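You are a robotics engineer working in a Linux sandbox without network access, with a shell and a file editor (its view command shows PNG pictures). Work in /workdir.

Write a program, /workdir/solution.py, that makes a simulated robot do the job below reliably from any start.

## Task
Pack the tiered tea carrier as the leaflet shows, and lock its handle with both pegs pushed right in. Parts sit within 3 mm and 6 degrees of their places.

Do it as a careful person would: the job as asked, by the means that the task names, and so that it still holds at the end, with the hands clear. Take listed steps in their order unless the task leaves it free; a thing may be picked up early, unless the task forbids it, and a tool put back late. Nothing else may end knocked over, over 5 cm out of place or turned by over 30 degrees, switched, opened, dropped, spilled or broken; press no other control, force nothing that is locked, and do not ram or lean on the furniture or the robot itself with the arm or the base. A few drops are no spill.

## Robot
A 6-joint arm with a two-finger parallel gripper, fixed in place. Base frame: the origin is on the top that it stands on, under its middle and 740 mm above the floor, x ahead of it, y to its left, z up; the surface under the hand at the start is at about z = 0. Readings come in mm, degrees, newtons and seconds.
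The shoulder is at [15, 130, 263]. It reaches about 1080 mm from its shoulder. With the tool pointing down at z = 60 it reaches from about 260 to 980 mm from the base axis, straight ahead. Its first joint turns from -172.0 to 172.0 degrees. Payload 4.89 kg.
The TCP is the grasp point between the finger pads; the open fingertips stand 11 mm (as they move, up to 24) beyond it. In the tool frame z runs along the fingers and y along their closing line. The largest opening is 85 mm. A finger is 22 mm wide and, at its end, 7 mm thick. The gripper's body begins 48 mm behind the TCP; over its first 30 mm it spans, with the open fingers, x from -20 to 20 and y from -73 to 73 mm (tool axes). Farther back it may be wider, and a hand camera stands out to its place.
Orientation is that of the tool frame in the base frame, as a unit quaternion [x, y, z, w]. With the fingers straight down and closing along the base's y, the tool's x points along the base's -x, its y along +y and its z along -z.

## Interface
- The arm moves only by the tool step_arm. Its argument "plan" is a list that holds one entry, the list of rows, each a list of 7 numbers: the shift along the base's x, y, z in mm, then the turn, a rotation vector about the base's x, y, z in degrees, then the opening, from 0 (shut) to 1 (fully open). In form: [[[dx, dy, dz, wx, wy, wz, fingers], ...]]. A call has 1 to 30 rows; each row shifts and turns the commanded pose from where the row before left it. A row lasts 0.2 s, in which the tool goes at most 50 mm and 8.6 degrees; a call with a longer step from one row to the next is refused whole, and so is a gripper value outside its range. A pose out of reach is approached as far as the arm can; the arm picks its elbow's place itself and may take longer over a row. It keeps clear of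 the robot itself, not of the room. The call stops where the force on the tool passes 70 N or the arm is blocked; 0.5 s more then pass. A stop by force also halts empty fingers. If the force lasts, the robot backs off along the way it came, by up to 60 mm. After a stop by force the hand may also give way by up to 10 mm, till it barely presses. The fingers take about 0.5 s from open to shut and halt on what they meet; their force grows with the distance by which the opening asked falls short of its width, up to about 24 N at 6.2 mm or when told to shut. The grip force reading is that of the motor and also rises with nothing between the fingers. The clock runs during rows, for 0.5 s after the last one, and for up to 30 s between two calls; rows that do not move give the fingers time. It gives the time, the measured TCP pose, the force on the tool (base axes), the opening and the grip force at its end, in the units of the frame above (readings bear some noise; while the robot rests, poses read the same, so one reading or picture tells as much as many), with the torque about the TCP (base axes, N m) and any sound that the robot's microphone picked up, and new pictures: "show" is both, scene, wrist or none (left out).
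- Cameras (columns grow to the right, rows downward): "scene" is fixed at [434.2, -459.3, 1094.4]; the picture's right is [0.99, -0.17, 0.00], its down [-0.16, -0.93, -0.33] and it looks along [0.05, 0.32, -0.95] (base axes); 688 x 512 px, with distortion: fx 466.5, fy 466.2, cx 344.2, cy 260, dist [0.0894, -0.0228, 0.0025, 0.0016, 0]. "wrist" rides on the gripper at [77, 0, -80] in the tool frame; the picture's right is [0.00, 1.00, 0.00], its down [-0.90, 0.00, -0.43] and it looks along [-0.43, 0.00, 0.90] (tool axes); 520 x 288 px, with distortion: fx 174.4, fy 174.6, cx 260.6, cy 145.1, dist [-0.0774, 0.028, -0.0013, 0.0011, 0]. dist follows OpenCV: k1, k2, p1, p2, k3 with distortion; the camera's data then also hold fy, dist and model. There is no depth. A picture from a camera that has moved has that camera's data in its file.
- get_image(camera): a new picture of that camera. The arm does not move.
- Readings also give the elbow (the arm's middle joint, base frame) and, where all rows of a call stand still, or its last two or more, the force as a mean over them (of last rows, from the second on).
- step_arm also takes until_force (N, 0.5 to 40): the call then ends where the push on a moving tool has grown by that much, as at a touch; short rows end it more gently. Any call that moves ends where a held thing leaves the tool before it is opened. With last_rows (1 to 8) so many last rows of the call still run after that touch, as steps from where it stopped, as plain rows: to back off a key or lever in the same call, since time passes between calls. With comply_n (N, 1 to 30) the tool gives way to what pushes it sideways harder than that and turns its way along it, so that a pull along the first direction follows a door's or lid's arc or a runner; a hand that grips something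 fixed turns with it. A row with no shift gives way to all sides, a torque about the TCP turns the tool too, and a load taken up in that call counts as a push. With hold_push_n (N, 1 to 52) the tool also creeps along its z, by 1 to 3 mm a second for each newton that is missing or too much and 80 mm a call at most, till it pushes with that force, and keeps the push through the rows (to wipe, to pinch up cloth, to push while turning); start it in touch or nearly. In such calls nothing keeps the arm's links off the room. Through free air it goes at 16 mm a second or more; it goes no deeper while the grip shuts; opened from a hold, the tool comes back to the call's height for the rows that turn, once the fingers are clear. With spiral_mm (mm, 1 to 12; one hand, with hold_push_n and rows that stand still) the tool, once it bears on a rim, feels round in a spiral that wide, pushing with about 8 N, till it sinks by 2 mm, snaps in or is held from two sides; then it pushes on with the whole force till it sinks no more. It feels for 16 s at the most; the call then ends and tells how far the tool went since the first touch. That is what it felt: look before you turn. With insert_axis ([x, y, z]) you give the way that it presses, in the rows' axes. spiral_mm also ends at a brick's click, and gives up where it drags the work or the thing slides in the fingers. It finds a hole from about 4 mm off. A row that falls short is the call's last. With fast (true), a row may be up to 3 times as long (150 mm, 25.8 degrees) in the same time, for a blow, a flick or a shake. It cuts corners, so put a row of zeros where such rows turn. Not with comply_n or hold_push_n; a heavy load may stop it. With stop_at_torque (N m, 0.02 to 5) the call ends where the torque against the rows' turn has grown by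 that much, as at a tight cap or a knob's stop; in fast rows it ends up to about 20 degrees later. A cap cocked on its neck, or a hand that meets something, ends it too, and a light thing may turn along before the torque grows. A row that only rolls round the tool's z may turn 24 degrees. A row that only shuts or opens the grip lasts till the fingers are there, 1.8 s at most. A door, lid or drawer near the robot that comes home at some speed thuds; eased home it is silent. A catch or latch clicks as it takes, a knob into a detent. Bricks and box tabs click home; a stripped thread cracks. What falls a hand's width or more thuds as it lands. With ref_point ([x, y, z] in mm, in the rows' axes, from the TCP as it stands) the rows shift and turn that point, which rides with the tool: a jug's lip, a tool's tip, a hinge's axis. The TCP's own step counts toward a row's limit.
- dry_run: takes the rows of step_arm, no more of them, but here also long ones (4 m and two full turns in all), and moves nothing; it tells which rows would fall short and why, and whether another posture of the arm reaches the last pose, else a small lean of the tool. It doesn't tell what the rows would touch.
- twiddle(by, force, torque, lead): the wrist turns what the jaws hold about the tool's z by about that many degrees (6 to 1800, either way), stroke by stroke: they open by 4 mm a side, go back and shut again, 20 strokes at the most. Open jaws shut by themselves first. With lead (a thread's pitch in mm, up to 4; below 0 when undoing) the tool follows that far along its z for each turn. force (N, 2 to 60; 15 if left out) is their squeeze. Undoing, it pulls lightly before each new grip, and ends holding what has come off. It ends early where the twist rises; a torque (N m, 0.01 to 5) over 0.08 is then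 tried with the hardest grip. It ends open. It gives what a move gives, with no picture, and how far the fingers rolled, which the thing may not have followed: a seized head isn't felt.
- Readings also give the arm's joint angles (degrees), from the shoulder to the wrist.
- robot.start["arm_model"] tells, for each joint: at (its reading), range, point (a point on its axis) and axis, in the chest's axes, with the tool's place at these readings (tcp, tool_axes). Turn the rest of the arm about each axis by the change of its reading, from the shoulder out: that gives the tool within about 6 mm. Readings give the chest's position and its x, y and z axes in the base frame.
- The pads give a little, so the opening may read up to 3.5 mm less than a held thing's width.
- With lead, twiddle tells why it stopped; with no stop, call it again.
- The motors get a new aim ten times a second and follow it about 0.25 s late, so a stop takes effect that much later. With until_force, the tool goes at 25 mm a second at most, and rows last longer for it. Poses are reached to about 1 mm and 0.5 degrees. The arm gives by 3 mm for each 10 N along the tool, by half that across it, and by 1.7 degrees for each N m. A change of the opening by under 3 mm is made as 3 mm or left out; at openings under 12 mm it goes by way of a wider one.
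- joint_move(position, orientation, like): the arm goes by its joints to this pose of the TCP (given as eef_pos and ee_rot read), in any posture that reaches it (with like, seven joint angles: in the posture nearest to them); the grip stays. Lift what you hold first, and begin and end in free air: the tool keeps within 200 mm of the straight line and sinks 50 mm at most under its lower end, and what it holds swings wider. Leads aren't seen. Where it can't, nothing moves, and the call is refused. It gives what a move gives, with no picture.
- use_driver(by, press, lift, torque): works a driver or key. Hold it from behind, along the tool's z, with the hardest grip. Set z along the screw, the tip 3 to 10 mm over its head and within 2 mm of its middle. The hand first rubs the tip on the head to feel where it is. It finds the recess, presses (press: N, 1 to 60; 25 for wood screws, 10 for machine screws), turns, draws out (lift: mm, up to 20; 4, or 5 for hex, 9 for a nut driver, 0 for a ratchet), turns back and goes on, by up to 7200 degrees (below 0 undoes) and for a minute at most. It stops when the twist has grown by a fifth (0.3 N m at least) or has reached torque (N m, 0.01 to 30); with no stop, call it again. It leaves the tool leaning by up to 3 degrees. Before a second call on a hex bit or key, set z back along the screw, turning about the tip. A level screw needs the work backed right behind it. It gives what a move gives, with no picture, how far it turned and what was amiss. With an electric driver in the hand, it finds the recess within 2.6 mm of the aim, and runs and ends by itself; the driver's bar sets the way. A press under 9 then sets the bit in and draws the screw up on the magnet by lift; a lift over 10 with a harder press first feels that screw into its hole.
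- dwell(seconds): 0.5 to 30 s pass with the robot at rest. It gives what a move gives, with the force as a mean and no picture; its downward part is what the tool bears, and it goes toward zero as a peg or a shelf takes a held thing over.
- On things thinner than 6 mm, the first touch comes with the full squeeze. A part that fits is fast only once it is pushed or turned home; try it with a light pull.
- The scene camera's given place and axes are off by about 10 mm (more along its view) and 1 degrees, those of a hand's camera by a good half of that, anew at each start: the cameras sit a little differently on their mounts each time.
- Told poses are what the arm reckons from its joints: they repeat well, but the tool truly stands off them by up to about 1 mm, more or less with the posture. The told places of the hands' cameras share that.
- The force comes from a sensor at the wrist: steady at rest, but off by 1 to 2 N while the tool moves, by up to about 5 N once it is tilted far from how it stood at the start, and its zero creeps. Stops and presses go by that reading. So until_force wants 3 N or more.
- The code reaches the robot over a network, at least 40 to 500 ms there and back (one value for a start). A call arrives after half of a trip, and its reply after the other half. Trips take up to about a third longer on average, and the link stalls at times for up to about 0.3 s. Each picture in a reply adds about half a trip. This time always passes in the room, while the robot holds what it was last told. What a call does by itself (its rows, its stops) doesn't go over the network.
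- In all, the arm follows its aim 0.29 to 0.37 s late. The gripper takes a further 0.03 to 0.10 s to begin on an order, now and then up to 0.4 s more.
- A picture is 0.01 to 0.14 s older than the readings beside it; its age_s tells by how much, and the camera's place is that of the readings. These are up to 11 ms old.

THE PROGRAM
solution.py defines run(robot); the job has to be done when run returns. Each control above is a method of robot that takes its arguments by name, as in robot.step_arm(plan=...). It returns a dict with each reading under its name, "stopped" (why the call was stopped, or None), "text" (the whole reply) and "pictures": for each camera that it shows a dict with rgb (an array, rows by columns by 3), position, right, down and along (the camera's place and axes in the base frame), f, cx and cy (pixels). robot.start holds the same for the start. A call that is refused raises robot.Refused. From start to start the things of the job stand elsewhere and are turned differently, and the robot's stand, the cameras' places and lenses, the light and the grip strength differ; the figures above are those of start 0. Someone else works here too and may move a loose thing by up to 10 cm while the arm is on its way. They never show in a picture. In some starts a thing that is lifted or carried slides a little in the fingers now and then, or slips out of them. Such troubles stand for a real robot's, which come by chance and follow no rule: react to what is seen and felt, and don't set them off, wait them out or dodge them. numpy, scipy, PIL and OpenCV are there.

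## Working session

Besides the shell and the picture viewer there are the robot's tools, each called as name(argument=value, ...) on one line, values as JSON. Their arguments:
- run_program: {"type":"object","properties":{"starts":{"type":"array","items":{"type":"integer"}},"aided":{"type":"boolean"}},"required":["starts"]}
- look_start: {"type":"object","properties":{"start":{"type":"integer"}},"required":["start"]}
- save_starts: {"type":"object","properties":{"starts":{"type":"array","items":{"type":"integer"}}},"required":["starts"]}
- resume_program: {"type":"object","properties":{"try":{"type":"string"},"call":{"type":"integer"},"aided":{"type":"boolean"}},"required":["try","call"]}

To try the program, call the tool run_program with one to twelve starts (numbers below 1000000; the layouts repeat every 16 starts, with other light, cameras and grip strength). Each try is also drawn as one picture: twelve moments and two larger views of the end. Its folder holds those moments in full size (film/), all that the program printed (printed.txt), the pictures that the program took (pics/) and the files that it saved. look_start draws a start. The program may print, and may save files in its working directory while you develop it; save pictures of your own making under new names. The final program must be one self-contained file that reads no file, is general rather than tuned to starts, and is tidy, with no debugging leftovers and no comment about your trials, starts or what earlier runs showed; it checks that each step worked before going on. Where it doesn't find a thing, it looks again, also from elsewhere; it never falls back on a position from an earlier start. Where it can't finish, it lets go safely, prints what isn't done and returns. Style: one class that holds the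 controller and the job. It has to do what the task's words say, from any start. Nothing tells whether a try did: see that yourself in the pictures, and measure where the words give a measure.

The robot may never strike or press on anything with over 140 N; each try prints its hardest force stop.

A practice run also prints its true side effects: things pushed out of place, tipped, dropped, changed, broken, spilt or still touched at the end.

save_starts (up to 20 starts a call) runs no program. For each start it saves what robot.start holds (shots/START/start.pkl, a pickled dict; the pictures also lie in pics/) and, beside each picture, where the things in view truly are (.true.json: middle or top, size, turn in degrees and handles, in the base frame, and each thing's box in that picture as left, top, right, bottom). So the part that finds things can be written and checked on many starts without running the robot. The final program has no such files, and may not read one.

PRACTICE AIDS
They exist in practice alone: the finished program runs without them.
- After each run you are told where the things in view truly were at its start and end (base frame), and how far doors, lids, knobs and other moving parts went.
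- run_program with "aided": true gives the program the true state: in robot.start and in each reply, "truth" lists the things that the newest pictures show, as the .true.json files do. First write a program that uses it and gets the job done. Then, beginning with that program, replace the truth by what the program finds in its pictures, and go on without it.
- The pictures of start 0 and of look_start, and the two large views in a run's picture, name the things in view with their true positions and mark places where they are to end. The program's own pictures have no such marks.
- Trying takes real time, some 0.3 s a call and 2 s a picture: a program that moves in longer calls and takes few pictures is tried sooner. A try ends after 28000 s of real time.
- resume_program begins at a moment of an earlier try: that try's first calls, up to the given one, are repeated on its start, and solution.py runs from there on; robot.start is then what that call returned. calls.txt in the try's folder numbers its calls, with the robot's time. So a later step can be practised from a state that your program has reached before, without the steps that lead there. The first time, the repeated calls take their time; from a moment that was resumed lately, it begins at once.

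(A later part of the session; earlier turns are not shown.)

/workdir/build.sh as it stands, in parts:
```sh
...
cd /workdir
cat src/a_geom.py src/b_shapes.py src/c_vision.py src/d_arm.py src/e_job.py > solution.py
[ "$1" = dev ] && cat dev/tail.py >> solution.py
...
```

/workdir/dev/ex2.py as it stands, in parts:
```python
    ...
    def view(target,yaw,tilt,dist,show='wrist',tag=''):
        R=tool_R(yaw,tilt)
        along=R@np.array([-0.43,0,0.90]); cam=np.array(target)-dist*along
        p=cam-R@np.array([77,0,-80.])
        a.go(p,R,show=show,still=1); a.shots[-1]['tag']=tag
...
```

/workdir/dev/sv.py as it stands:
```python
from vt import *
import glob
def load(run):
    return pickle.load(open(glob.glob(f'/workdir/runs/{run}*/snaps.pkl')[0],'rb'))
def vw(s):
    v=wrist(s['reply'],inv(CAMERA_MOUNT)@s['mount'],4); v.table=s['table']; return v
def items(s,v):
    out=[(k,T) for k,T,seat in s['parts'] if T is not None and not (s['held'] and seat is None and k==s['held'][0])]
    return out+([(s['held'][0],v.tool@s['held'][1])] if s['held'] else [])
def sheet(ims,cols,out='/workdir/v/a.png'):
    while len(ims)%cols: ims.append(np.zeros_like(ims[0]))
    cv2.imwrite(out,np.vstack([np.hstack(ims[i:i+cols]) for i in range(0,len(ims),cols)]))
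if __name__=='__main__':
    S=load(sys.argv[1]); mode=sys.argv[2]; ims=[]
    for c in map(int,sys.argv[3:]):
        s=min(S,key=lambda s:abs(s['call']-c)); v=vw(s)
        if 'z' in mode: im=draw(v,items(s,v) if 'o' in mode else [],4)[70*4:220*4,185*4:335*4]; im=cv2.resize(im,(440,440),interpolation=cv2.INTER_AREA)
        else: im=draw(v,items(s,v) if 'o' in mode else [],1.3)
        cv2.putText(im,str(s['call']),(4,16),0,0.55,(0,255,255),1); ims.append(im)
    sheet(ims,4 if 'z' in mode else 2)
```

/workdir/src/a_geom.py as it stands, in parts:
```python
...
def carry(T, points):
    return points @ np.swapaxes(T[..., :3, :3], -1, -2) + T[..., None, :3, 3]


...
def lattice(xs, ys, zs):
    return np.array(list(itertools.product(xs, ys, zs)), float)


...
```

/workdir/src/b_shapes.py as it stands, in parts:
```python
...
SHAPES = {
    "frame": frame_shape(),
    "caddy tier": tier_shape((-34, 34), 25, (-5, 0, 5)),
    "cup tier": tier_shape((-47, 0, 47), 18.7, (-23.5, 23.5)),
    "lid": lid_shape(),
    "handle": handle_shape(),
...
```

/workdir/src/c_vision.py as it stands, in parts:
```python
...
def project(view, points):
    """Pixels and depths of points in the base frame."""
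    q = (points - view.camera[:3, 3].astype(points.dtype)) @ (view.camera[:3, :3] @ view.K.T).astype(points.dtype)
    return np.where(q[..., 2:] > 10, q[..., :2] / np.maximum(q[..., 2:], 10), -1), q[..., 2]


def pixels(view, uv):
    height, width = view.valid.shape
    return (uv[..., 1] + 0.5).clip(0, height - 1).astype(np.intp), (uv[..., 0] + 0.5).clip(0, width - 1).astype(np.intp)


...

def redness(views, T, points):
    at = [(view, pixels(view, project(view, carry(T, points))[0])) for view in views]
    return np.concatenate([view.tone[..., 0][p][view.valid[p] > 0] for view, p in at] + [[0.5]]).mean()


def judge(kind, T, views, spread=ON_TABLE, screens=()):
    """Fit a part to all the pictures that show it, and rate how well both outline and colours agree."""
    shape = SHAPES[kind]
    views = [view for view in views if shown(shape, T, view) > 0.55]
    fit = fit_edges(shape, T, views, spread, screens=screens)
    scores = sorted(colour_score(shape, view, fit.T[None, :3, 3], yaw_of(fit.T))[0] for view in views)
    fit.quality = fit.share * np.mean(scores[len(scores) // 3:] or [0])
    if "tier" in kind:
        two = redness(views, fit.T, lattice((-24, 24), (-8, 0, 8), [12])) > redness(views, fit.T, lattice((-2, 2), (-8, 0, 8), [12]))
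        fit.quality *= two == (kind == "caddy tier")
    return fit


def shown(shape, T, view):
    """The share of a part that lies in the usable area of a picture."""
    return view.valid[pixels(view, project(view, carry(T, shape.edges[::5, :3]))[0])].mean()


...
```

View /workdir/v/a.png

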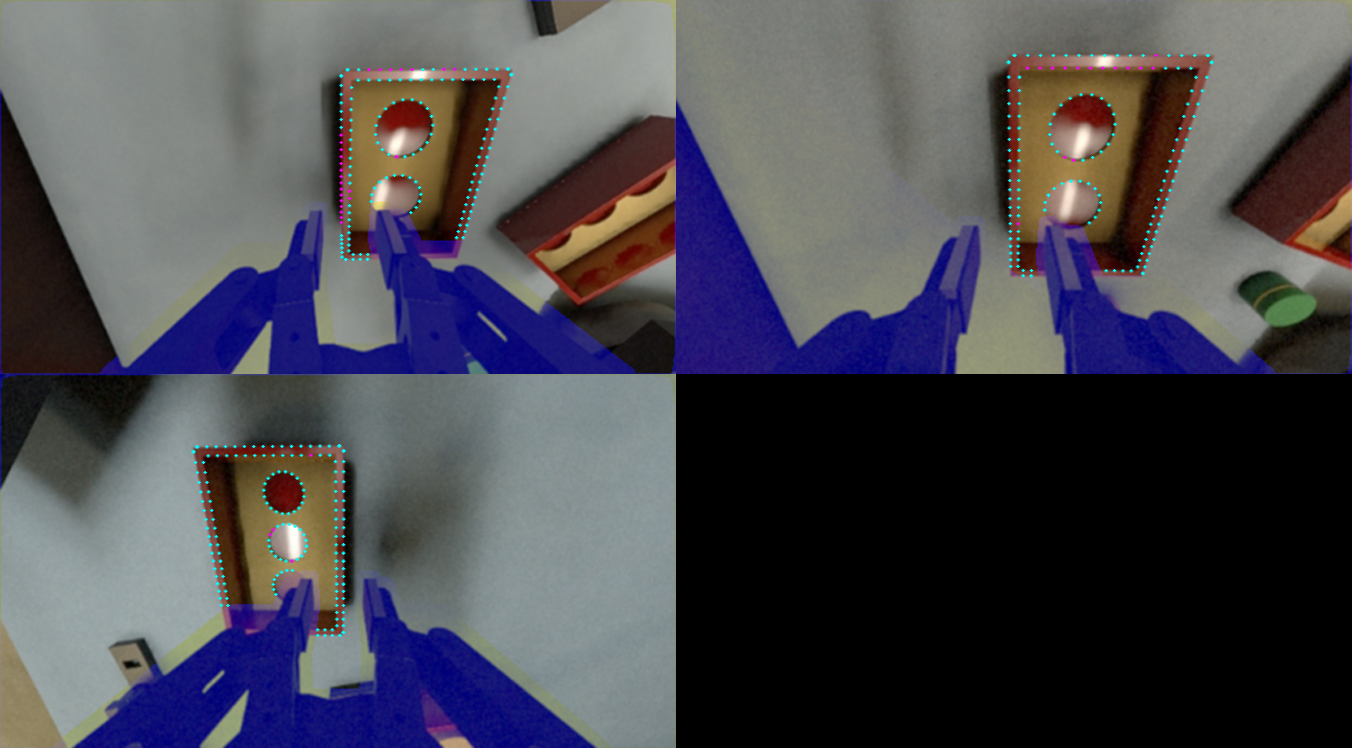

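```bash
cd /workdir && export OMP_NUM_THREADS=1 OPENBLAS_NUM_THREADS=1 && python3 - <<'E'
import re
p='src/c_vision.py'; s=open(p).read()
s=s.replace('''def redness(views, T, points):
    at = [(view, pixels(view, project(view, carry(T, points))[0])) for view in views]
    return np.concatenate([view.tone[..., 0][p][view.valid[p] > 0] for view, p in at] + [[0.5]]).mean()
''','''def goldness(views, T, points):
    """High on a tier's gold inlay, low in its red pockets even where they glare."""
    at = [(view, pixels(view, project(view, carry(T, points))[0])) for view in views]
    return -np.concatenate([view.tone[p][view.valid[p] > 0, :2].sum(1) for view, p in at] + [[0]]).mean()
''')
s=s.replace("two = redness(views, fit.T, lattice((-24, 24), (-8, 0, 8), [12])) > redness(views, fit.T, lattice((-2, 2), (-8, 0, 8), [12]))",
"two = goldness(views, fit.T, lattice((-24, 24), (-8, 0, 8), [12])) < goldness(views, fit.T, lattice((-2, 2), (-8, 0, 8), [12]))")
open(p,'w').write(s)
E
cd dev && cat > t15.py <<'E'
from sv import *
import os
worst={}
for d in sorted(glob.glob('/workdir/runs/012_*')):
    run=os.path.basename(d); S=pickle.load(open(d+'/snaps.pkl','rb')); out=[]
    for s in S[8:]:
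        v=None
        for k,T,seat in s['parts']:
            if 'tier' in k and T is not None and seat is None and not (s['held'] and s['held'][0]==k):
                v=v or vw(s)
                if shown(SHAPES[k],T,v)>0.55 and np.linalg.norm(v.camera[:3,3]-T[:3,3])<330:
                    m=goldness([v], T, lattice((-2, 2), (-8, 0, 8), [12]))-goldness([v], T, lattice((-24, 24), (-8, 0, 8), [12]))
                    out.append((round(m*(1 if k=='caddy tier' else -1),2),s['call']))
    print(run,len(out),sorted(out)[:4])
E
python3 t15.py; python3 sv.py 012_start11 zo 177 180 181 188 189 196 197 204
```

```text
012_start0 11 [(np.float64(0.63), 87), (np.float64(0.86), 24), (np.float64(0.9), 56), (np.float64(0.92), 59)]
012_start1 8 [(np.float64(0.59), 105), (np.float64(0.8), 72), (np.float64(1.17), 42), (np.float64(1.36), 23)]
012_start11 9 [(np.float64(0.48), 27), (np.float64(0.57), 91), (np.float64(0.66), 40), (np.float64(0.91), 23)]
012_start12 10 [(np.float64(0.84), 37), (np.float64(1.2), 72), (np.float64(1.27), 39), (np.float64(1.36), 40)]
012_start13 6 [(np.float64(0.86), 76), (np.float64(0.95), 77), (np.float64(1.21), 24), (np.float64(1.36), 40)]
012_start15 9 [(np.float64(0.02), 47), (np.float64(0.06), 44), (np.float64(0.19), 43), (np.float64(0.89), 23)]
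012_start2 6 [(np.float64(0.67), 38), (np.float64(0.97), 88), (np.float64(1.34), 24), (np.float64(1.42), 23)]
012_start3 20 [(np.float64(0.48), 46), (np.float64(0.48), 99), (np.float64(0.49), 31), (np.float64(0.49), 65)]
012_start5 26 [(np.float64(0.41), 162), (np.float64(0.42), 78), (np.float64(0.42), 97), (np.float64(0.42), 101)]
012_start6 20 [(np.float64(0.42), 80), (np.float64(0.43), 69), (np.float64(0.44), 35), (np.float64(0.44), 46)]
012_start7 0 []
012_start9 8 [(np.float64(0.89), 82), (np.float64(1.13), 47), (np.float64(1.18), 24), (np.float64(1.18), 51)]
```

View /workdir/v/a.png

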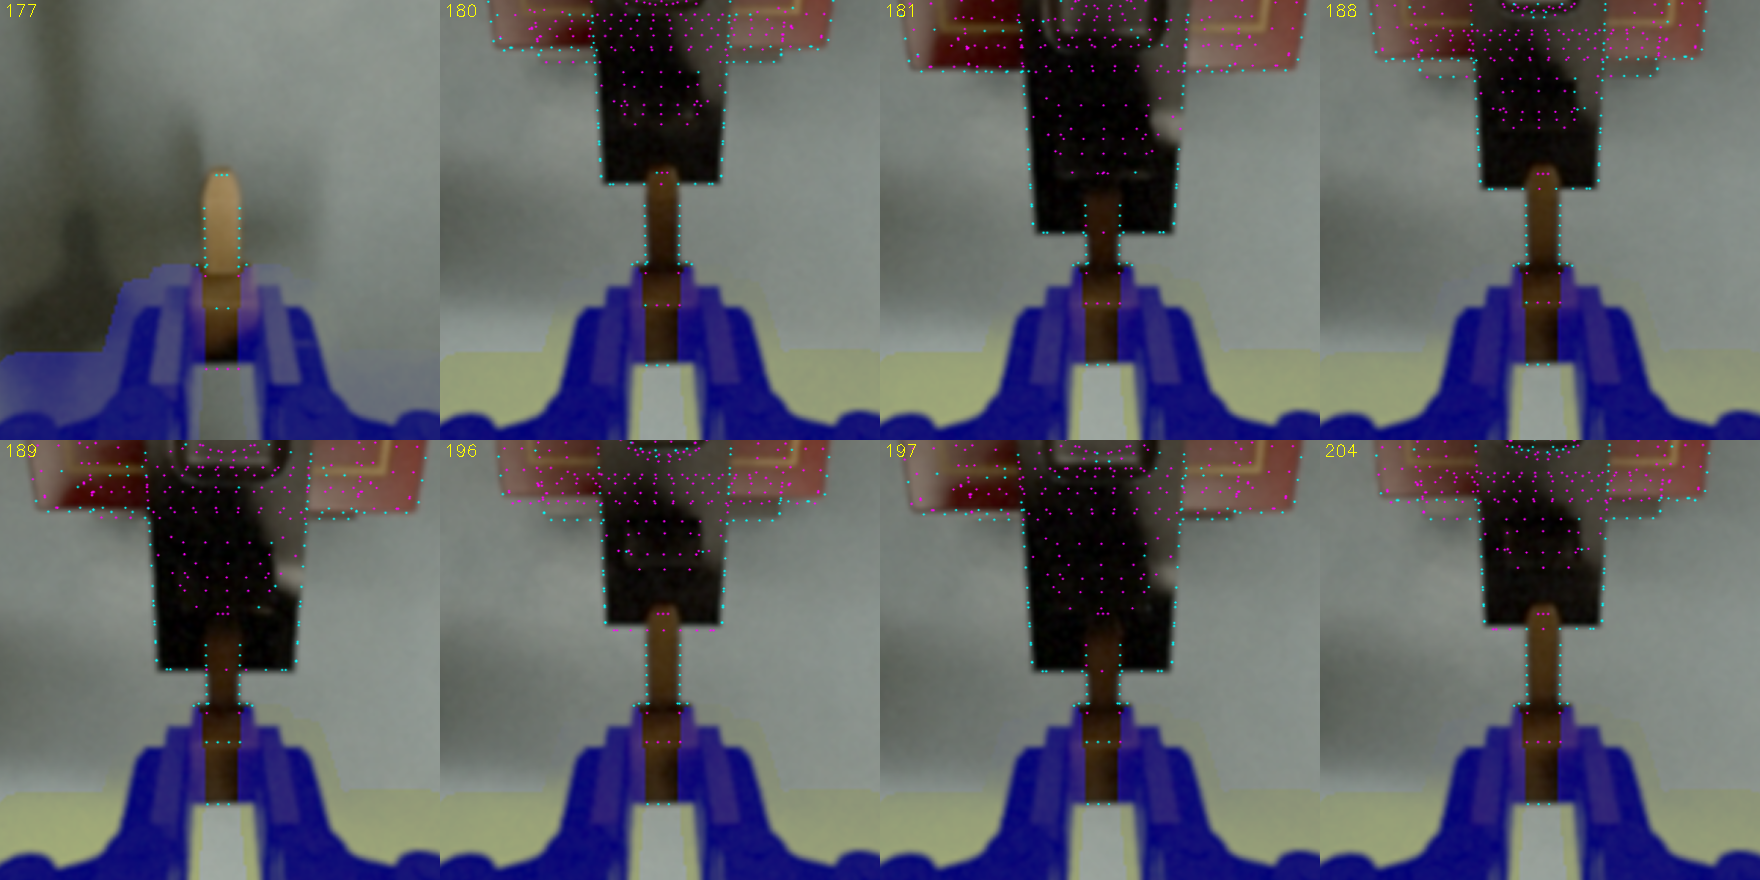

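```bash
cd /workdir/runs && for s in 0 1 2 9 11 12 13 15; do echo "== $s"; awk '/GRASP peg/{p=1} p' 012_start$s/log.txt | grep -E "GRASP|held|TROUBLE|PEG" | sed -E 's/ open.*//; s/cpu.*//; s/\[[0-9]+\] +//' | head -16 | tr '\n' '|' | sed 's/held //g; s/TROUBLE the peg doesn.t go into its hole/FAIL/g' | cut -c1-620; echo; done; echo; grep -h lowered 012_start*/log.txt | sed -E 's/.*lowered \(([^)]*)\).*F \(([^)]*)\)/\1 \2/' | awk '{printf "%s/%s ",$3,$6} END{print ""}'
```

```text
== 0
GRASP peg ('(-24 447 27 -128 0 0)', 1) |(-1.1 -0.2 0.4)(-0.2 -0.3 -0.4) 0.79|(-0.0 -0.1 -0.4)(0.1 1.3 0.1) 0.68|(-0.3 -0.0 -0.2)(0.0 0.8 0.0) 0.65|PEG 13.6|PEG 0.1|GRASP peg ('(-24 498 27 11 -0 -0)', 1) |(-0.4 -0.2 0.2)(-0.1 1.1 -0.7) 0.74|(0.8 -0.0 -0.2)(0.0 2.4 0.2) 0.92|(0.0 -0.0 0.2)(0.1 0.8 0.1) 0.93|PEG 14.4|PEG 0.7|

== 1
GRASP peg ('(26 709 27 -109 0 0)', 1) |(-0.4 -0.0 0.0)(-0.1 -1.4 0.2) 0.90|(-0.0 -0.0 -0.0)(-0.0 0.8 0.0) 0.90|(0.1 0.0 0.0)(0.0 -0.1 -0.0) 0.84|PEG 13.9|PEG -0.1|GRASP peg ('(20 686 27 78 -0 -0)', 1) |(-0.6 -0.0 -0.8)(-0.2 1.5 -0.2) 0.75|(-0.0 -0.1 -1.2)(-0.2 1.3 0.1) 0.94|(-0.1 -0.0 -0.2)(0.0 0.2 0.1) 0.94|PEG 13.3|PEG 0.1|

== 2
GRASP peg ('(-15 561 29 -153 -16 0)', 1) |(-0.5 -0.1 0.3)(-0.1 -0.1 -0.5) 0.68|(-0.6 -0.1 -0.2)(-0.0 1.4 0.2) 0.88|(-0.1 -0.1 -0.1)(-0.1 0.9 0.1) 0.88|PEG 14.4|PEG 0.5|GRASP peg ('(-27 646 27 84 0 -0)', 1) |GRASP peg ('(-27 647 27 66 0 0)', 1) |(-0.5 -0.1 -0.4)(-0.6 1.5 -0.5) 0.74|(0.8 0.0 0.7)(0.5 0.7 0.4) 0.87|(0.0 -0.0 0.2)(0.3 0.4 -0.5) 0.83|PEG 14.6|PEG -0.3|

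== 9
GRASP peg ('(-23 518 28 47 -8 0)', 1) |(-0.6 -0.2 0.3)(-0.2 0.3 -0.5) 0.72|(0.6 0.0 0.9)(-0.1 -0.2 0.0) 0.92|(-0.1 -0.0 0.1)(-0.1 0.9 -0.0) 0.92|PEG 14.8|PEG -0.1|GRASP peg ('(-37 766 27 -160 0 0)', 1) |(-0.8 -0.1 -0.6)(-0.1 -0.5 -0.5) 0.80|(-0.2 -0.1 -0.2)(-0.1 0.9 0.1) 0.94|(-0.1 -0.1 -0.1)(-0.1 0.4 0.1) 0.93|PEG 12.4|PEG -0.2|

== 11
GRASP peg ('(28 564 27 -3 -0 0)', 1) |(0.2 -0.0 -1.0)(-0.1 -0.3 -0.0) 0.94|(-0.5 -0.1 -0.6)(-0.2 2.0 -0.0) 0.77|(-0.3 -0.1 -0.3)(-0.1 1.0 -0.0) 0.79|FAIL|(-0.0 -0.0 -0.1)(0.0 0.3 0.1) 0.73|(-0.0 -0.0 -0.0)(-0.1 0.0 0.0) 0.72|FAIL|(0.0 -0.0 -0.0)(0.0 -0.0 0.1) 0.78|(-0.1 -0.0 -0.0)(0.0 0.1 -0.0) 0.68|FAIL|(-0.1 0.0 -0.1)(0.1 0.2 -0.1) 0.70|(-0.0 -0.0 -0.0)(-0.0 0.1 -0.0) 0.68|FAIL|(-0.0 -0.0 -0.0)(0.0 -0.1 -0.0) 0.70|(-0.0 -0.0 -0.0)(-0.0 -0.1 0.0) 0.68|

== 12
GRASP peg ('(-35 451 27 -126 -0 0)', 1) |(-0.4 -0.1 -0.0)(-0.4 -0.1 -0.2) 0.82|(-0.0 -0.0 -0.2)(-0.0 1.0 -0.0) 0.80|(-0.1 0.0 -0.1)(-0.5 0.1 0.2) 0.78|PEG 13.5|PEG 0.4|GRASP peg ('(-20 667 28 157 -8 -0)', 1) |(-0.7 -0.0 -0.1)(-0.1 -0.5 0.2) 0.89|(0.2 0.1 0.1)(0.0 1.3 -0.3) 0.84|(0.0 0.0 0.1)(-0.0 -0.2 -0.0) 0.84|FAIL|(0.1 -0.0 0.1)(-0.0 0.2 -0.0) 0.84|(0.0 -0.0 0.0)(-0.0 -0.1 0.2) 0.84|FAIL|(0.1 -0.0 0.1)(-0.0 -0.0 -0.0) 0.84|(-0.0 0.0 -0.0)(-0.0 -0.2 -0.0) 0.84|

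== 13
GRASP peg ('(-47 425 29 -74 -24 -0)', 1) |(0.6 -0.1 0.5)(-0.1 -0.8 -0.6) 0.93|(0.1 -0.0 1.1)(-0.0 -0.6 0.2) 0.93|(0.1 -0.0 0.7)(-0.0 0.7 0.1) 0.84|PEG 14.5|PEG 0.7|GRASP peg ('(-55 374 27 -102 -0 -0)', 1) |(-0.7 -0.0 -0.8)(-0.1 1.8 0.1) 0.82|(-0.3 -0.0 -0.5)(-0.0 1.6 0.0) 0.84|(-0.0 -0.0 -0.0)(-0.0 0.4 0.0) 0.83|FAIL|(-0.2 -0.0 -0.2)(-0.0 0.1 -0.1) 0.89|(-0.2 -0.0 -0.2)(-0.0 -0.0 0.1) 0.79|FAIL|(0.1 -0.0 0.1)(-0.0 -0.2 -0.1) 0.89|(-0.1 -0.0 -0.1)(-0.0 -0.1 0.1) 0.74|

== 15
GRASP peg ('(20 549 27 43 -0 0)', 1) |(-0.5 0.0 -1.0)(0.0 1.5 -0.3) 0.85|(0.4 0.1 -1.3)(-0.0 2.7 0.1) 0.90|(-0.3 0.0 -0.3)(0.1 1.1 -0.1) 0.85|FAIL|(-0.4 0.0 -0.5)(-0.1 0.4 0.1) 0.94|(0.0 0.0 0.0)(0.0 0.1 -0.2) 0.89|FAIL|(-0.1 -0.0 -0.2)(-0.1 -0.1 0.2) 0.90|(-0.0 0.0 0.0)(0.0 0.0 -0.1) 0.89|FAIL|(-0.1 0.0 -0.2)(-0.0 -0.2 0.1) 0.90|(-0.0 0.0 -0.0)(0.0 -0.1 -0.1) 0.94|FAIL|(-0.0 -0.0 -0.1)(-0.1 -0.1 0.1) 0.90|(0.0 0.0 -0.0)(0.0 -0.1 -0.1) 0.84|


1.2/0.9 -0.5/0.9 -0.2/0.4 0.4/0.8 -1.1/0.8 -0.8/0.9 0.3/1.2 1.6/-1.0 0.8/1.1 0.2/0.8 -0.3/1.3 -0.5/0.9 -0.1/1.7 1.0/1.4 -0.6/1.6 -0.0/1.5 -0.5/1.1 0.6/-0.1 0.7/0.3 -1.1/0.7 -0.8/0.8 0.3/-0.3 1.2/1.2 0.6/1.0 -0.9/0.8 -0.8/0.3 -0.6/-0.3 1.6/-0.8 -1.1/-0.2 0.4/0.7 3.7/0.1 3.3/-0.4 3.2/-0.2 3.8/0.7 4.5/0.3 5.4/-0.4 3.8/0.3 4.0/0.4 -0.0/0.8 -0.8/0.0 -1.5/1.4 -0.6/2.2 -0.3/0.8 27.3/0.7 27.0/0.7 0.5/1.6 -0.1/1.3 -0.6/1.2 -0.7/0.4 -0.0/0.3 -0.2/0.1 -1.0/1.5 -1.0/0.4 0.9/1.7 0.6/0.2 2.1/-0.8 0.0/0.7 -0.4/0.7 0.4/1.2 -0.8/0.9 -1.1/0.5 -0.1/1.5 1.2/0.8 0.7/1.7 -0.7/1.5 -1.0/1.2 -0.3/2.0 1.9/0.1 1.5/1.5 -0.1/1.4 0.2/1.2 0.8/0.5 0.7/0.1 0.6/0.6 -0.4/0.8 -0.5/1.0 0.1/1.0 -0.0/0.5 -0.5/0.4 0.3/0.3 1.0/0.9 2.3/0.6 -0.3/0.1 -0.4/1.4 0.6/0.3 
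```

```bash
cd /workdir/runs && for s in 0 1 2 9 11 12 13 15; do echo "== $s"; awk '/GRASP/{k=$3" "$4} /GRASP peg/{exit} /held \(/{l=$0; gsub(/[()]/," "); if (($3>1.2||$3<-1.2||$5>1.2||$5<-1.2||$7>2||$7<-2)) print k,l}' 012_start$s/log.txt | cut -c1-90; done
```

```text
== 0
cup ('(-17 [93]  held (-0.4 0.0 1.1)(0.8 3.1 0.0) 0.54 open 39.6
cup ('(-17 [98]  held (0.1 -0.2 -1.1)(-0.8 -3.2 -0.0) 0.84 open 39.2
cup ('(-31 [110]  held (-0.7 -0.3 1.6)(0.4 3.2 -0.0) 0.50 open 38.8
cup ('(-31 [113]  held (-2.0 0.0 1.2)(-0.1 -1.4 0.0) 0.57 open 38.4
cup ('(-36 [129]  held (-3.9 -0.1 1.2)(-0.5 3.5 0.0) 0.59 open 38.4
cup ('(-36 [131]  held (-4.2 -0.1 0.1)(-0.1 0.3 0.0) 0.52 open 38.4
== 1
caddy tier [29]  held (-0.1 0.1 -1.9)(0.3 -0.1 0.0) 0.94 open 5.9
cup ('(25 [114]  held (0.1 -0.2 1.4)(0.3 3.1 -0.0) 0.70 open 38.9
cup ('(33 [133]  held (-0.3 -0.1 0.5)(-0.7 2.7 0.0) 0.55 open 39.2
== 2
cup ('(-32 [96]  held (0.0 -0.1 1.1)(-0.5 2.9 0.0) 0.65 open 39.1
lid ('(-13 [140]  held (0.1 -0.1 -1.9)(-0.2 0.0 -0.3) 0.86 open 20.0
== 9
cup ('(-35 [104]  held (-0.1 0.1 0.7)(1.4 2.6 0.0) 0.57 open 38.9
cup ('(-44 [120]  held (-0.6 -0.1 1.4)(0.4 4.0 0.0) 0.55 open 39.7
cup ('(-44 [125]  held (-5.5 -0.4 -3.2)(-0.9 -6.5 -0.1) 0.50 open 39.7
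cup ('(-30 [138]  held (-0.0 -0.3 1.4)(0.2 3.3 -0.0) 0.54 open 39.2
cup ('(-30 [141]  held (0.2 0.0 -1.8)(0.4 -2.7 0.0) 0.64 open 39.2
handle ('(-50 [171]  held (1.3 -0.4 0.1)(0.5 0.4 -0.1) 0.76 open 17.6
== 11
cup ('(28 [100]  held (0.2 -0.1 1.2)(0.1 3.5 -0.0) 0.74 open 39.2
cup ('(-2 [113]  held (0.0 -0.0 0.9)(0.3 3.3 0.0) 0.64 open 39.6
cup ('(-2 [115]  held (0.3 0.1 -1.0)(0.5 -2.7 0.0) 0.72 open 39.6
cup ('(-2 [117]  held (-5.6 0.1 -2.9)(0.3 -13.8 0.0) 0.66 open 39.6
handle ('(18 [161]  held (0.3 0.4 -1.4)(-1.0 0.0 -0.0) 0.81 open 17.6
== 12
green caddy [49]  held (-0.6 -0.0 -0.5)(0.4 2.5 -0.0) 0.89 open 48.0
yellow caddy [60]  held (-0.4 -0.2 1.4)(-0.2 -0.0 -0.0) 0.93 open 48.0
cup tier [80]  held (1.1 -0.3 -2.1)(1.4 0.4 0.6) 0.78 open 6.0
== 13
cup ('(-34 [97]  held (0.2 -0.2 1.1)(-0.4 3.3 -0.0) 0.61 open 39.2
cup ('(-34 [100]  held (-0.5 -0.0 -3.8)(0.1 5.2 -0.0) 0.50 open 39.2
cup ('(-76 [129]  held (-0.1 -0.2 0.9)(-0.2 2.7 0.0) 0.56 open 39.6
cup ('(-76 [131]  held (-0.3 -0.1 0.3)(-0.3 3.4 -0.0) 0.44 open 39.6
cup ('(-76 [133]  held (0.5 0.3 -1.6)(0.1 -4.1 0.0) 0.81 open 39.6
== 15
caddy tier [30]  held (-0.4 0.0 -4.7)(-0.2 -0.2 0.1) 0.76 open 6.0
yellow caddy [66]  held (-0.1 0.1 -5.2)(0.8 -0.5 0.0) 0.90 open 47.2
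cup tier [83]  held (-0.4 -0.1 -2.6)(-0.5 -0.7 -0.1) 0.94 open 6.0
cup ('(4 [113]  held (-0.3 0.0 1.0)(0.0 3.7 -0.0) 0.69 open 39.2
cup ('(4 [116]  held (-0.2 -0.1 -0.8)(-0.6 -2.5 0.0) 0.76 open 38.8
handle ('(-6 [202]  held (0.3 -0.2 -3.5)(-0.0 -0.1 0.1) 0.70 open 17.6
```

```bash
cd /workdir/runs && sed -n '/^\[126\]/,/^\[137\]/p' 012_start0/log.txt | cut -c1-110; echo; sed -n '/^\[113\]/,/^\[12[2-4]\]/p' 012_start11/log.txt | cut -c1-110;echo; grep -E "lowered|TROUBLE" 012_start12/log.txt | cut -c1-90 | sed -n 4,14p; cd ../dev; export OMP_NUM_THREADS=1; python3 sv.py 012_start0 zo 126 129 131 132; cp ../v/a.png ../v/b.png; python3 sv.py 012_start11 zo 113 115 117 118; cp ../v/a.png ../v/c.png; python3 sv.py 012_start9 zo 120 123 125 126; python3 -c "
import cv2,numpy as np
cv2.imwrite('/workdir/v/a.png',np.vstack([cv2.imread(f'/workdir/v/{x}.png') for x in 'bca']))"
```

```text
[126]  held (-0.5 -0.2 0.4)(0.4 1.2 0.0) 0.71 open 38.4
[129]  held (-3.9 -0.1 1.2)(-0.5 3.5 0.0) 0.59 open 38.4
[129]  carrier (-0.3 0.2 0.2)(0.0 0.0 -0.1) True 0.72/117
[131]  held (-4.2 -0.1 0.1)(-0.1 0.3 0.0) 0.52 open 38.4
[131]  carrier (0.3 -0.7 0.2)(0.0 -0.0 0.1) True 0.72/173
[133]  lowered (0.5 -0.7 0.3)(-0.0 -0.3 -0.1) F (0.6 0.0 1.2)
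[136]  carrier (0.1 0.4 0.0)(0.0 0.0 0.0) True 0.84/244
[136]  SEAT cup (1.7 -0.5 -0.3)(-0.0 -0.1 0.0) 0.63
[137] GRASP lid ('(-11 673 40 136 -8 0)', 1) cpu 0.2 t 414.3

[113]  held (0.0 -0.0 0.9)(0.3 3.3 0.0) 0.64 open 39.6
[115]  held (0.3 0.1 -1.0)(0.5 -2.7 0.0) 0.72 open 39.6
[115]  carrier (0.0 -0.1 0.0)(-0.0 -0.0 0.0) True 0.95/104
[117]  held (-5.6 0.1 -2.9)(0.3 -13.8 0.0) 0.66 open 39.6
[117]  carrier (0.0 0.3 -0.0)(-0.0 -0.0 0.2) True 0.68/165
[119]  lowered (-0.5 0.2 0.6)(-0.1 0.4 0.2) F (0.3 0.1 1.0)
[122]  carrier (0.3 -0.1 -0.2)(-0.0 -0.0 -0.2) True 0.87/245

[84]  lowered (0.2 -0.0 3.7)(-0.3 -0.0 -0.1) F (0.0 -0.6 0.1)
[87]  lowered (-0.2 -0.1 3.3)(-0.6 -0.4 0.2) F (-0.3 -0.4 -0.4)
[90]  lowered (0.7 0.5 3.2)(-0.2 -0.4 -0.2) F (-0.2 -1.1 -0.2)
[93]  lowered (0.4 0.4 3.8)(-0.2 -0.2 0.2) F (-0.2 -0.3 0.7)
[96]  lowered (0.2 -0.7 4.5)(-0.7 -0.1 -0.1) F (-0.3 -1.1 0.3)
[99]  lowered (0.6 0.7 5.4)(-0.2 -0.4 0.3) F (-0.1 -0.8 -0.4)
[99] TROUBLE the cup tier doesn't go down into its place
[109]  lowered (0.1 0.4 3.8)(-0.2 -0.1 0.2) F (0.1 -0.4 0.3)
[112]  lowered (0.0 0.4 4.0)(-0.2 -0.3 -0.2) F (-0.1 -0.6 0.4)
[115]  lowered (-0.3 -0.1 -0.0)(-0.5 0.2 0.1) F (-0.4 -0.8 0.8)
[131]  lowered (-0.2 -0.5 -0.8)(-0.2 0.1 -0.1) F (-0.6 0.3 0.0)
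```

View /workdir/v/a.png

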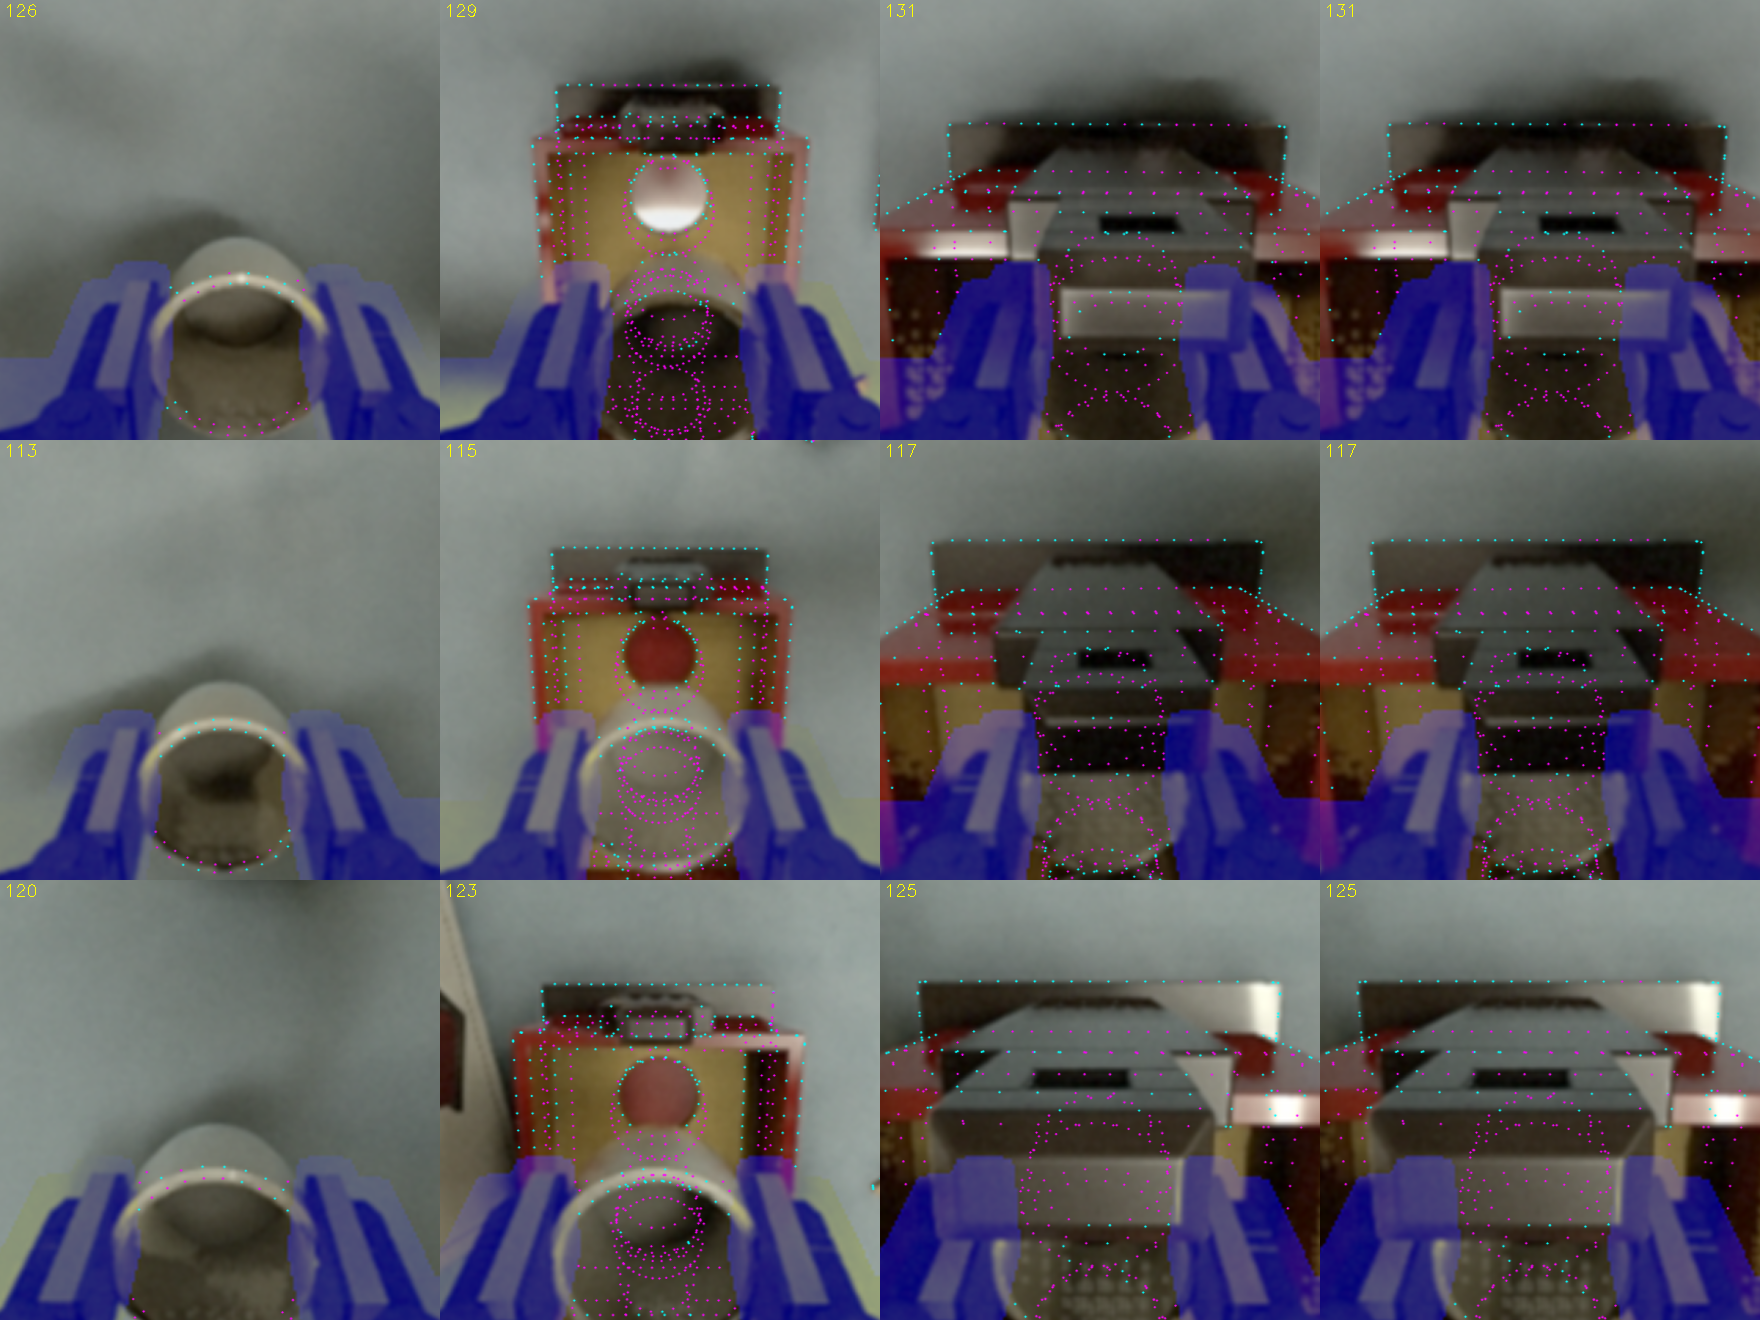

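```bash
cd /workdir/runs && sed -n '/GRASP cup tier/,/SEAT cup tier/p' 012_start12/log.txt | cut -c1-100 | sed 's/ open.*//' | grep -v lowered | head -34; grep "SEAT caddy tier" 012_start12/log.txt; cd ../dev; export OMP_NUM_THREADS=1; python3 sv.py 012_start12 o 80 82 97 113
```

```text
[71] GRASP cup tier ('(31 264 46 148 -24 -0)', 1) cpu 0.4 t 265.6
[72]  track cup tier True (1.6 -1.3 0.1) 0.64
[73]  track cup tier True (-0.2 -0.1 -0.1) 0.54
[75]  shut 6.0
[76]  held (0.5 0.1 -0.0)(0.3 0.6 0.5) 0.63
[78]  held (-0.2 -0.2 0.5)(-0.3 -0.1 -0.3) 0.69
[78]  carrier (0.0 0.3 -0.0)(0.0 0.0 0.0) False 0.88/19
[80]  held (1.1 -0.3 -2.1)(1.4 0.4 0.6) 0.78
[80]  carrier (-0.8 -0.2 -0.0)(0.0 0.0 0.1) True 0.87/174
[82]  held (-0.3 -0.1 0.2)(0.0 -0.3 -0.0) 0.70
[82]  carrier (0.2 0.4 -0.1)(-0.0 0.0 -0.0) False 0.76/29
[85]  held (0.1 -0.1 0.1)(0.1 0.4 0.1) 0.79
[85]  carrier (0.2 0.2 -0.1)(-0.0 0.0 -0.1) False 0.77/29
[88]  held (0.3 0.0 -0.5)(0.3 0.6 0.1) 0.76
[88]  carrier (0.1 0.1 -0.0)(-0.0 0.0 -0.1) False 0.69/29
[91]  held (0.1 -0.0 0.1)(0.1 0.8 0.0) 0.67
[91]  carrier (-0.1 0.3 -0.1)(-0.0 0.0 -0.1) False 0.75/28
[94]  held (-0.1 0.0 0.5)(-0.4 0.4 -0.2) 0.74
[94]  carrier (0.1 0.1 0.0)(-0.0 0.0 -0.1) False 0.81/28
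[97]  held (-0.2 0.0 0.5)(-0.2 0.8 -0.2) 0.74
[97]  carrier (0.2 0.2 0.0)(-0.0 -0.0 0.0) False 0.50/28
[99] TROUBLE the cup tier doesn't go down into its place
[103]  held (0.7 -0.2 -0.5)(0.1 0.4 0.2) 0.77
[103]  carrier (0.0 -0.6 0.0)(0.0 0.0 -0.1) False 0.87/17
[105]  held (0.5 0.2 -0.9)(0.4 0.1 0.2) 0.77
[105]  carrier (-0.8 -0.6 0.0)(0.0 -0.0 0.3) True 0.89/164
[107]  held (-0.8 -0.0 0.9)(-0.5 -0.4 -0.3) 0.79
[107]  carrier (0.6 0.4 0.0)(-0.0 0.0 0.0) False 0.77/29
[110]  held (-0.5 0.0 0.7)(-0.3 -0.0 -0.2) 0.78
[110]  carrier (-0.2 0.1 -0.1)(-0.0 0.0 -0.1) False 0.57/28
[113]  held (-0.2 0.0 0.3)(-0.2 0.3 -0.1) 0.78
[113]  carrier (0.0 0.0 -0.0)(0.0 0.0 -0.0) False 0.52/28
[118]  carrier (-0.5 -0.4 -0.1)(0.0 -0.0 0.3) True 0.83/72
[118]  SEAT cup tier (0.6 -0.0 0.1)(-0.5 -0.1 -0.7) 0.88
[37]  SEAT caddy tier (-0.4 -0.2 0.9)(-0.5 0.1 -0.3) 0.94
```

View /workdir/v/a.png

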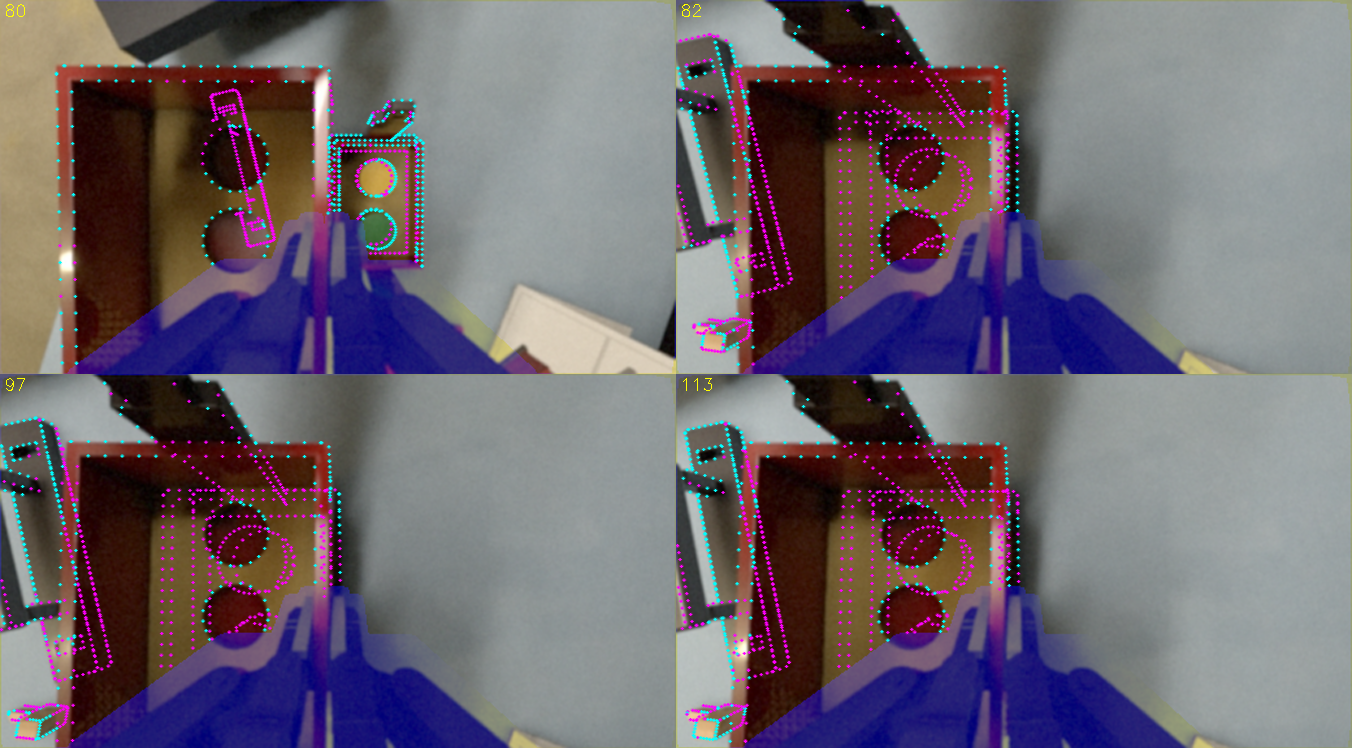

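```bash
cd /workdir/dev && export OMP_NUM_THREADS=1 && python3 - <<'E'
from sv import *
S=load('012_start12')
for c in (80,82):
    s=min(S,key=lambda s:abs(s['call']-c))
    print([t for t in s['reply']['truth'] if 'tier' in t['name'] or 'frame' in t['name']])
print(s['reply']['text'][:900])
E
```

```text
[{'name': 'carrier frame', 'centre': [428.0, -41.0, 84.0], 'size': [194.0, 126.0, 168.0], 'yaw': -27.0, 'tilt': 0, 'foot_top_z': [0.0, 168.0]}, {'name': 'caddy tier', 'centre': [428.0, -41.0, 39.0], 'size': [160.0, 110.0, 51.0], 'yaw': 153.0, 'tilt': 0, 'foot_top_z': [13.0, 64.0]}, {'name': 'cup tier', 'centre': [384.0, -142.0, 227.0], 'size': [160.0, 110.0, 51.0], 'yaw': -28.0, 'tilt': 1, 'foot_top_z': [200.0, 254.0]}]
[{'name': 'carrier frame', 'centre': [428.0, -41.0, 84.0], 'size': [194.0, 126.0, 168.0], 'yaw': -27.0, 'tilt': 0, 'foot_top_z': [0.0, 168.0]}, {'name': 'caddy tier', 'centre': [428.0, -41.0, 39.0], 'size': [160.0, 110.0, 51.0], 'yaw': 153.0, 'tilt': 0, 'foot_top_z': [13.0, 64.0]}, {'name': 'cup tier', 'centre': [427.0, -42.0, 96.0], 'size': [160.0, 110.0, 51.0], 'yaw': -28.0, 'tilt': 2, 'foot_top_z': [67.0, 125.0]}]
time_s: 300.0
eef_pos: [455.2, 1.2, 118.8]
ee_rot: [0.229, 0.949, 0.063, -0.207]
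wrist_force: [-0.3, -1.2, -0.4]
torque: [0.14, -0.14, -0.02]
opening: 6.0
grasp_force: 19.5
joint angles: [-22.0, 15.7, 0.0, 122.5, 113.4, 86.4, 4.4]
elbow: [168.9, -37.2, 672.1]
joints allow a turn about the tool's z of: [170.0, -180.0]
chest position: [0.1, 0.1, 262.9]
chest axes: [[1.0, 0.0, 0.0], [0.0, 1.0, 0.0], [0.0, 0.0, 1.0]]
```

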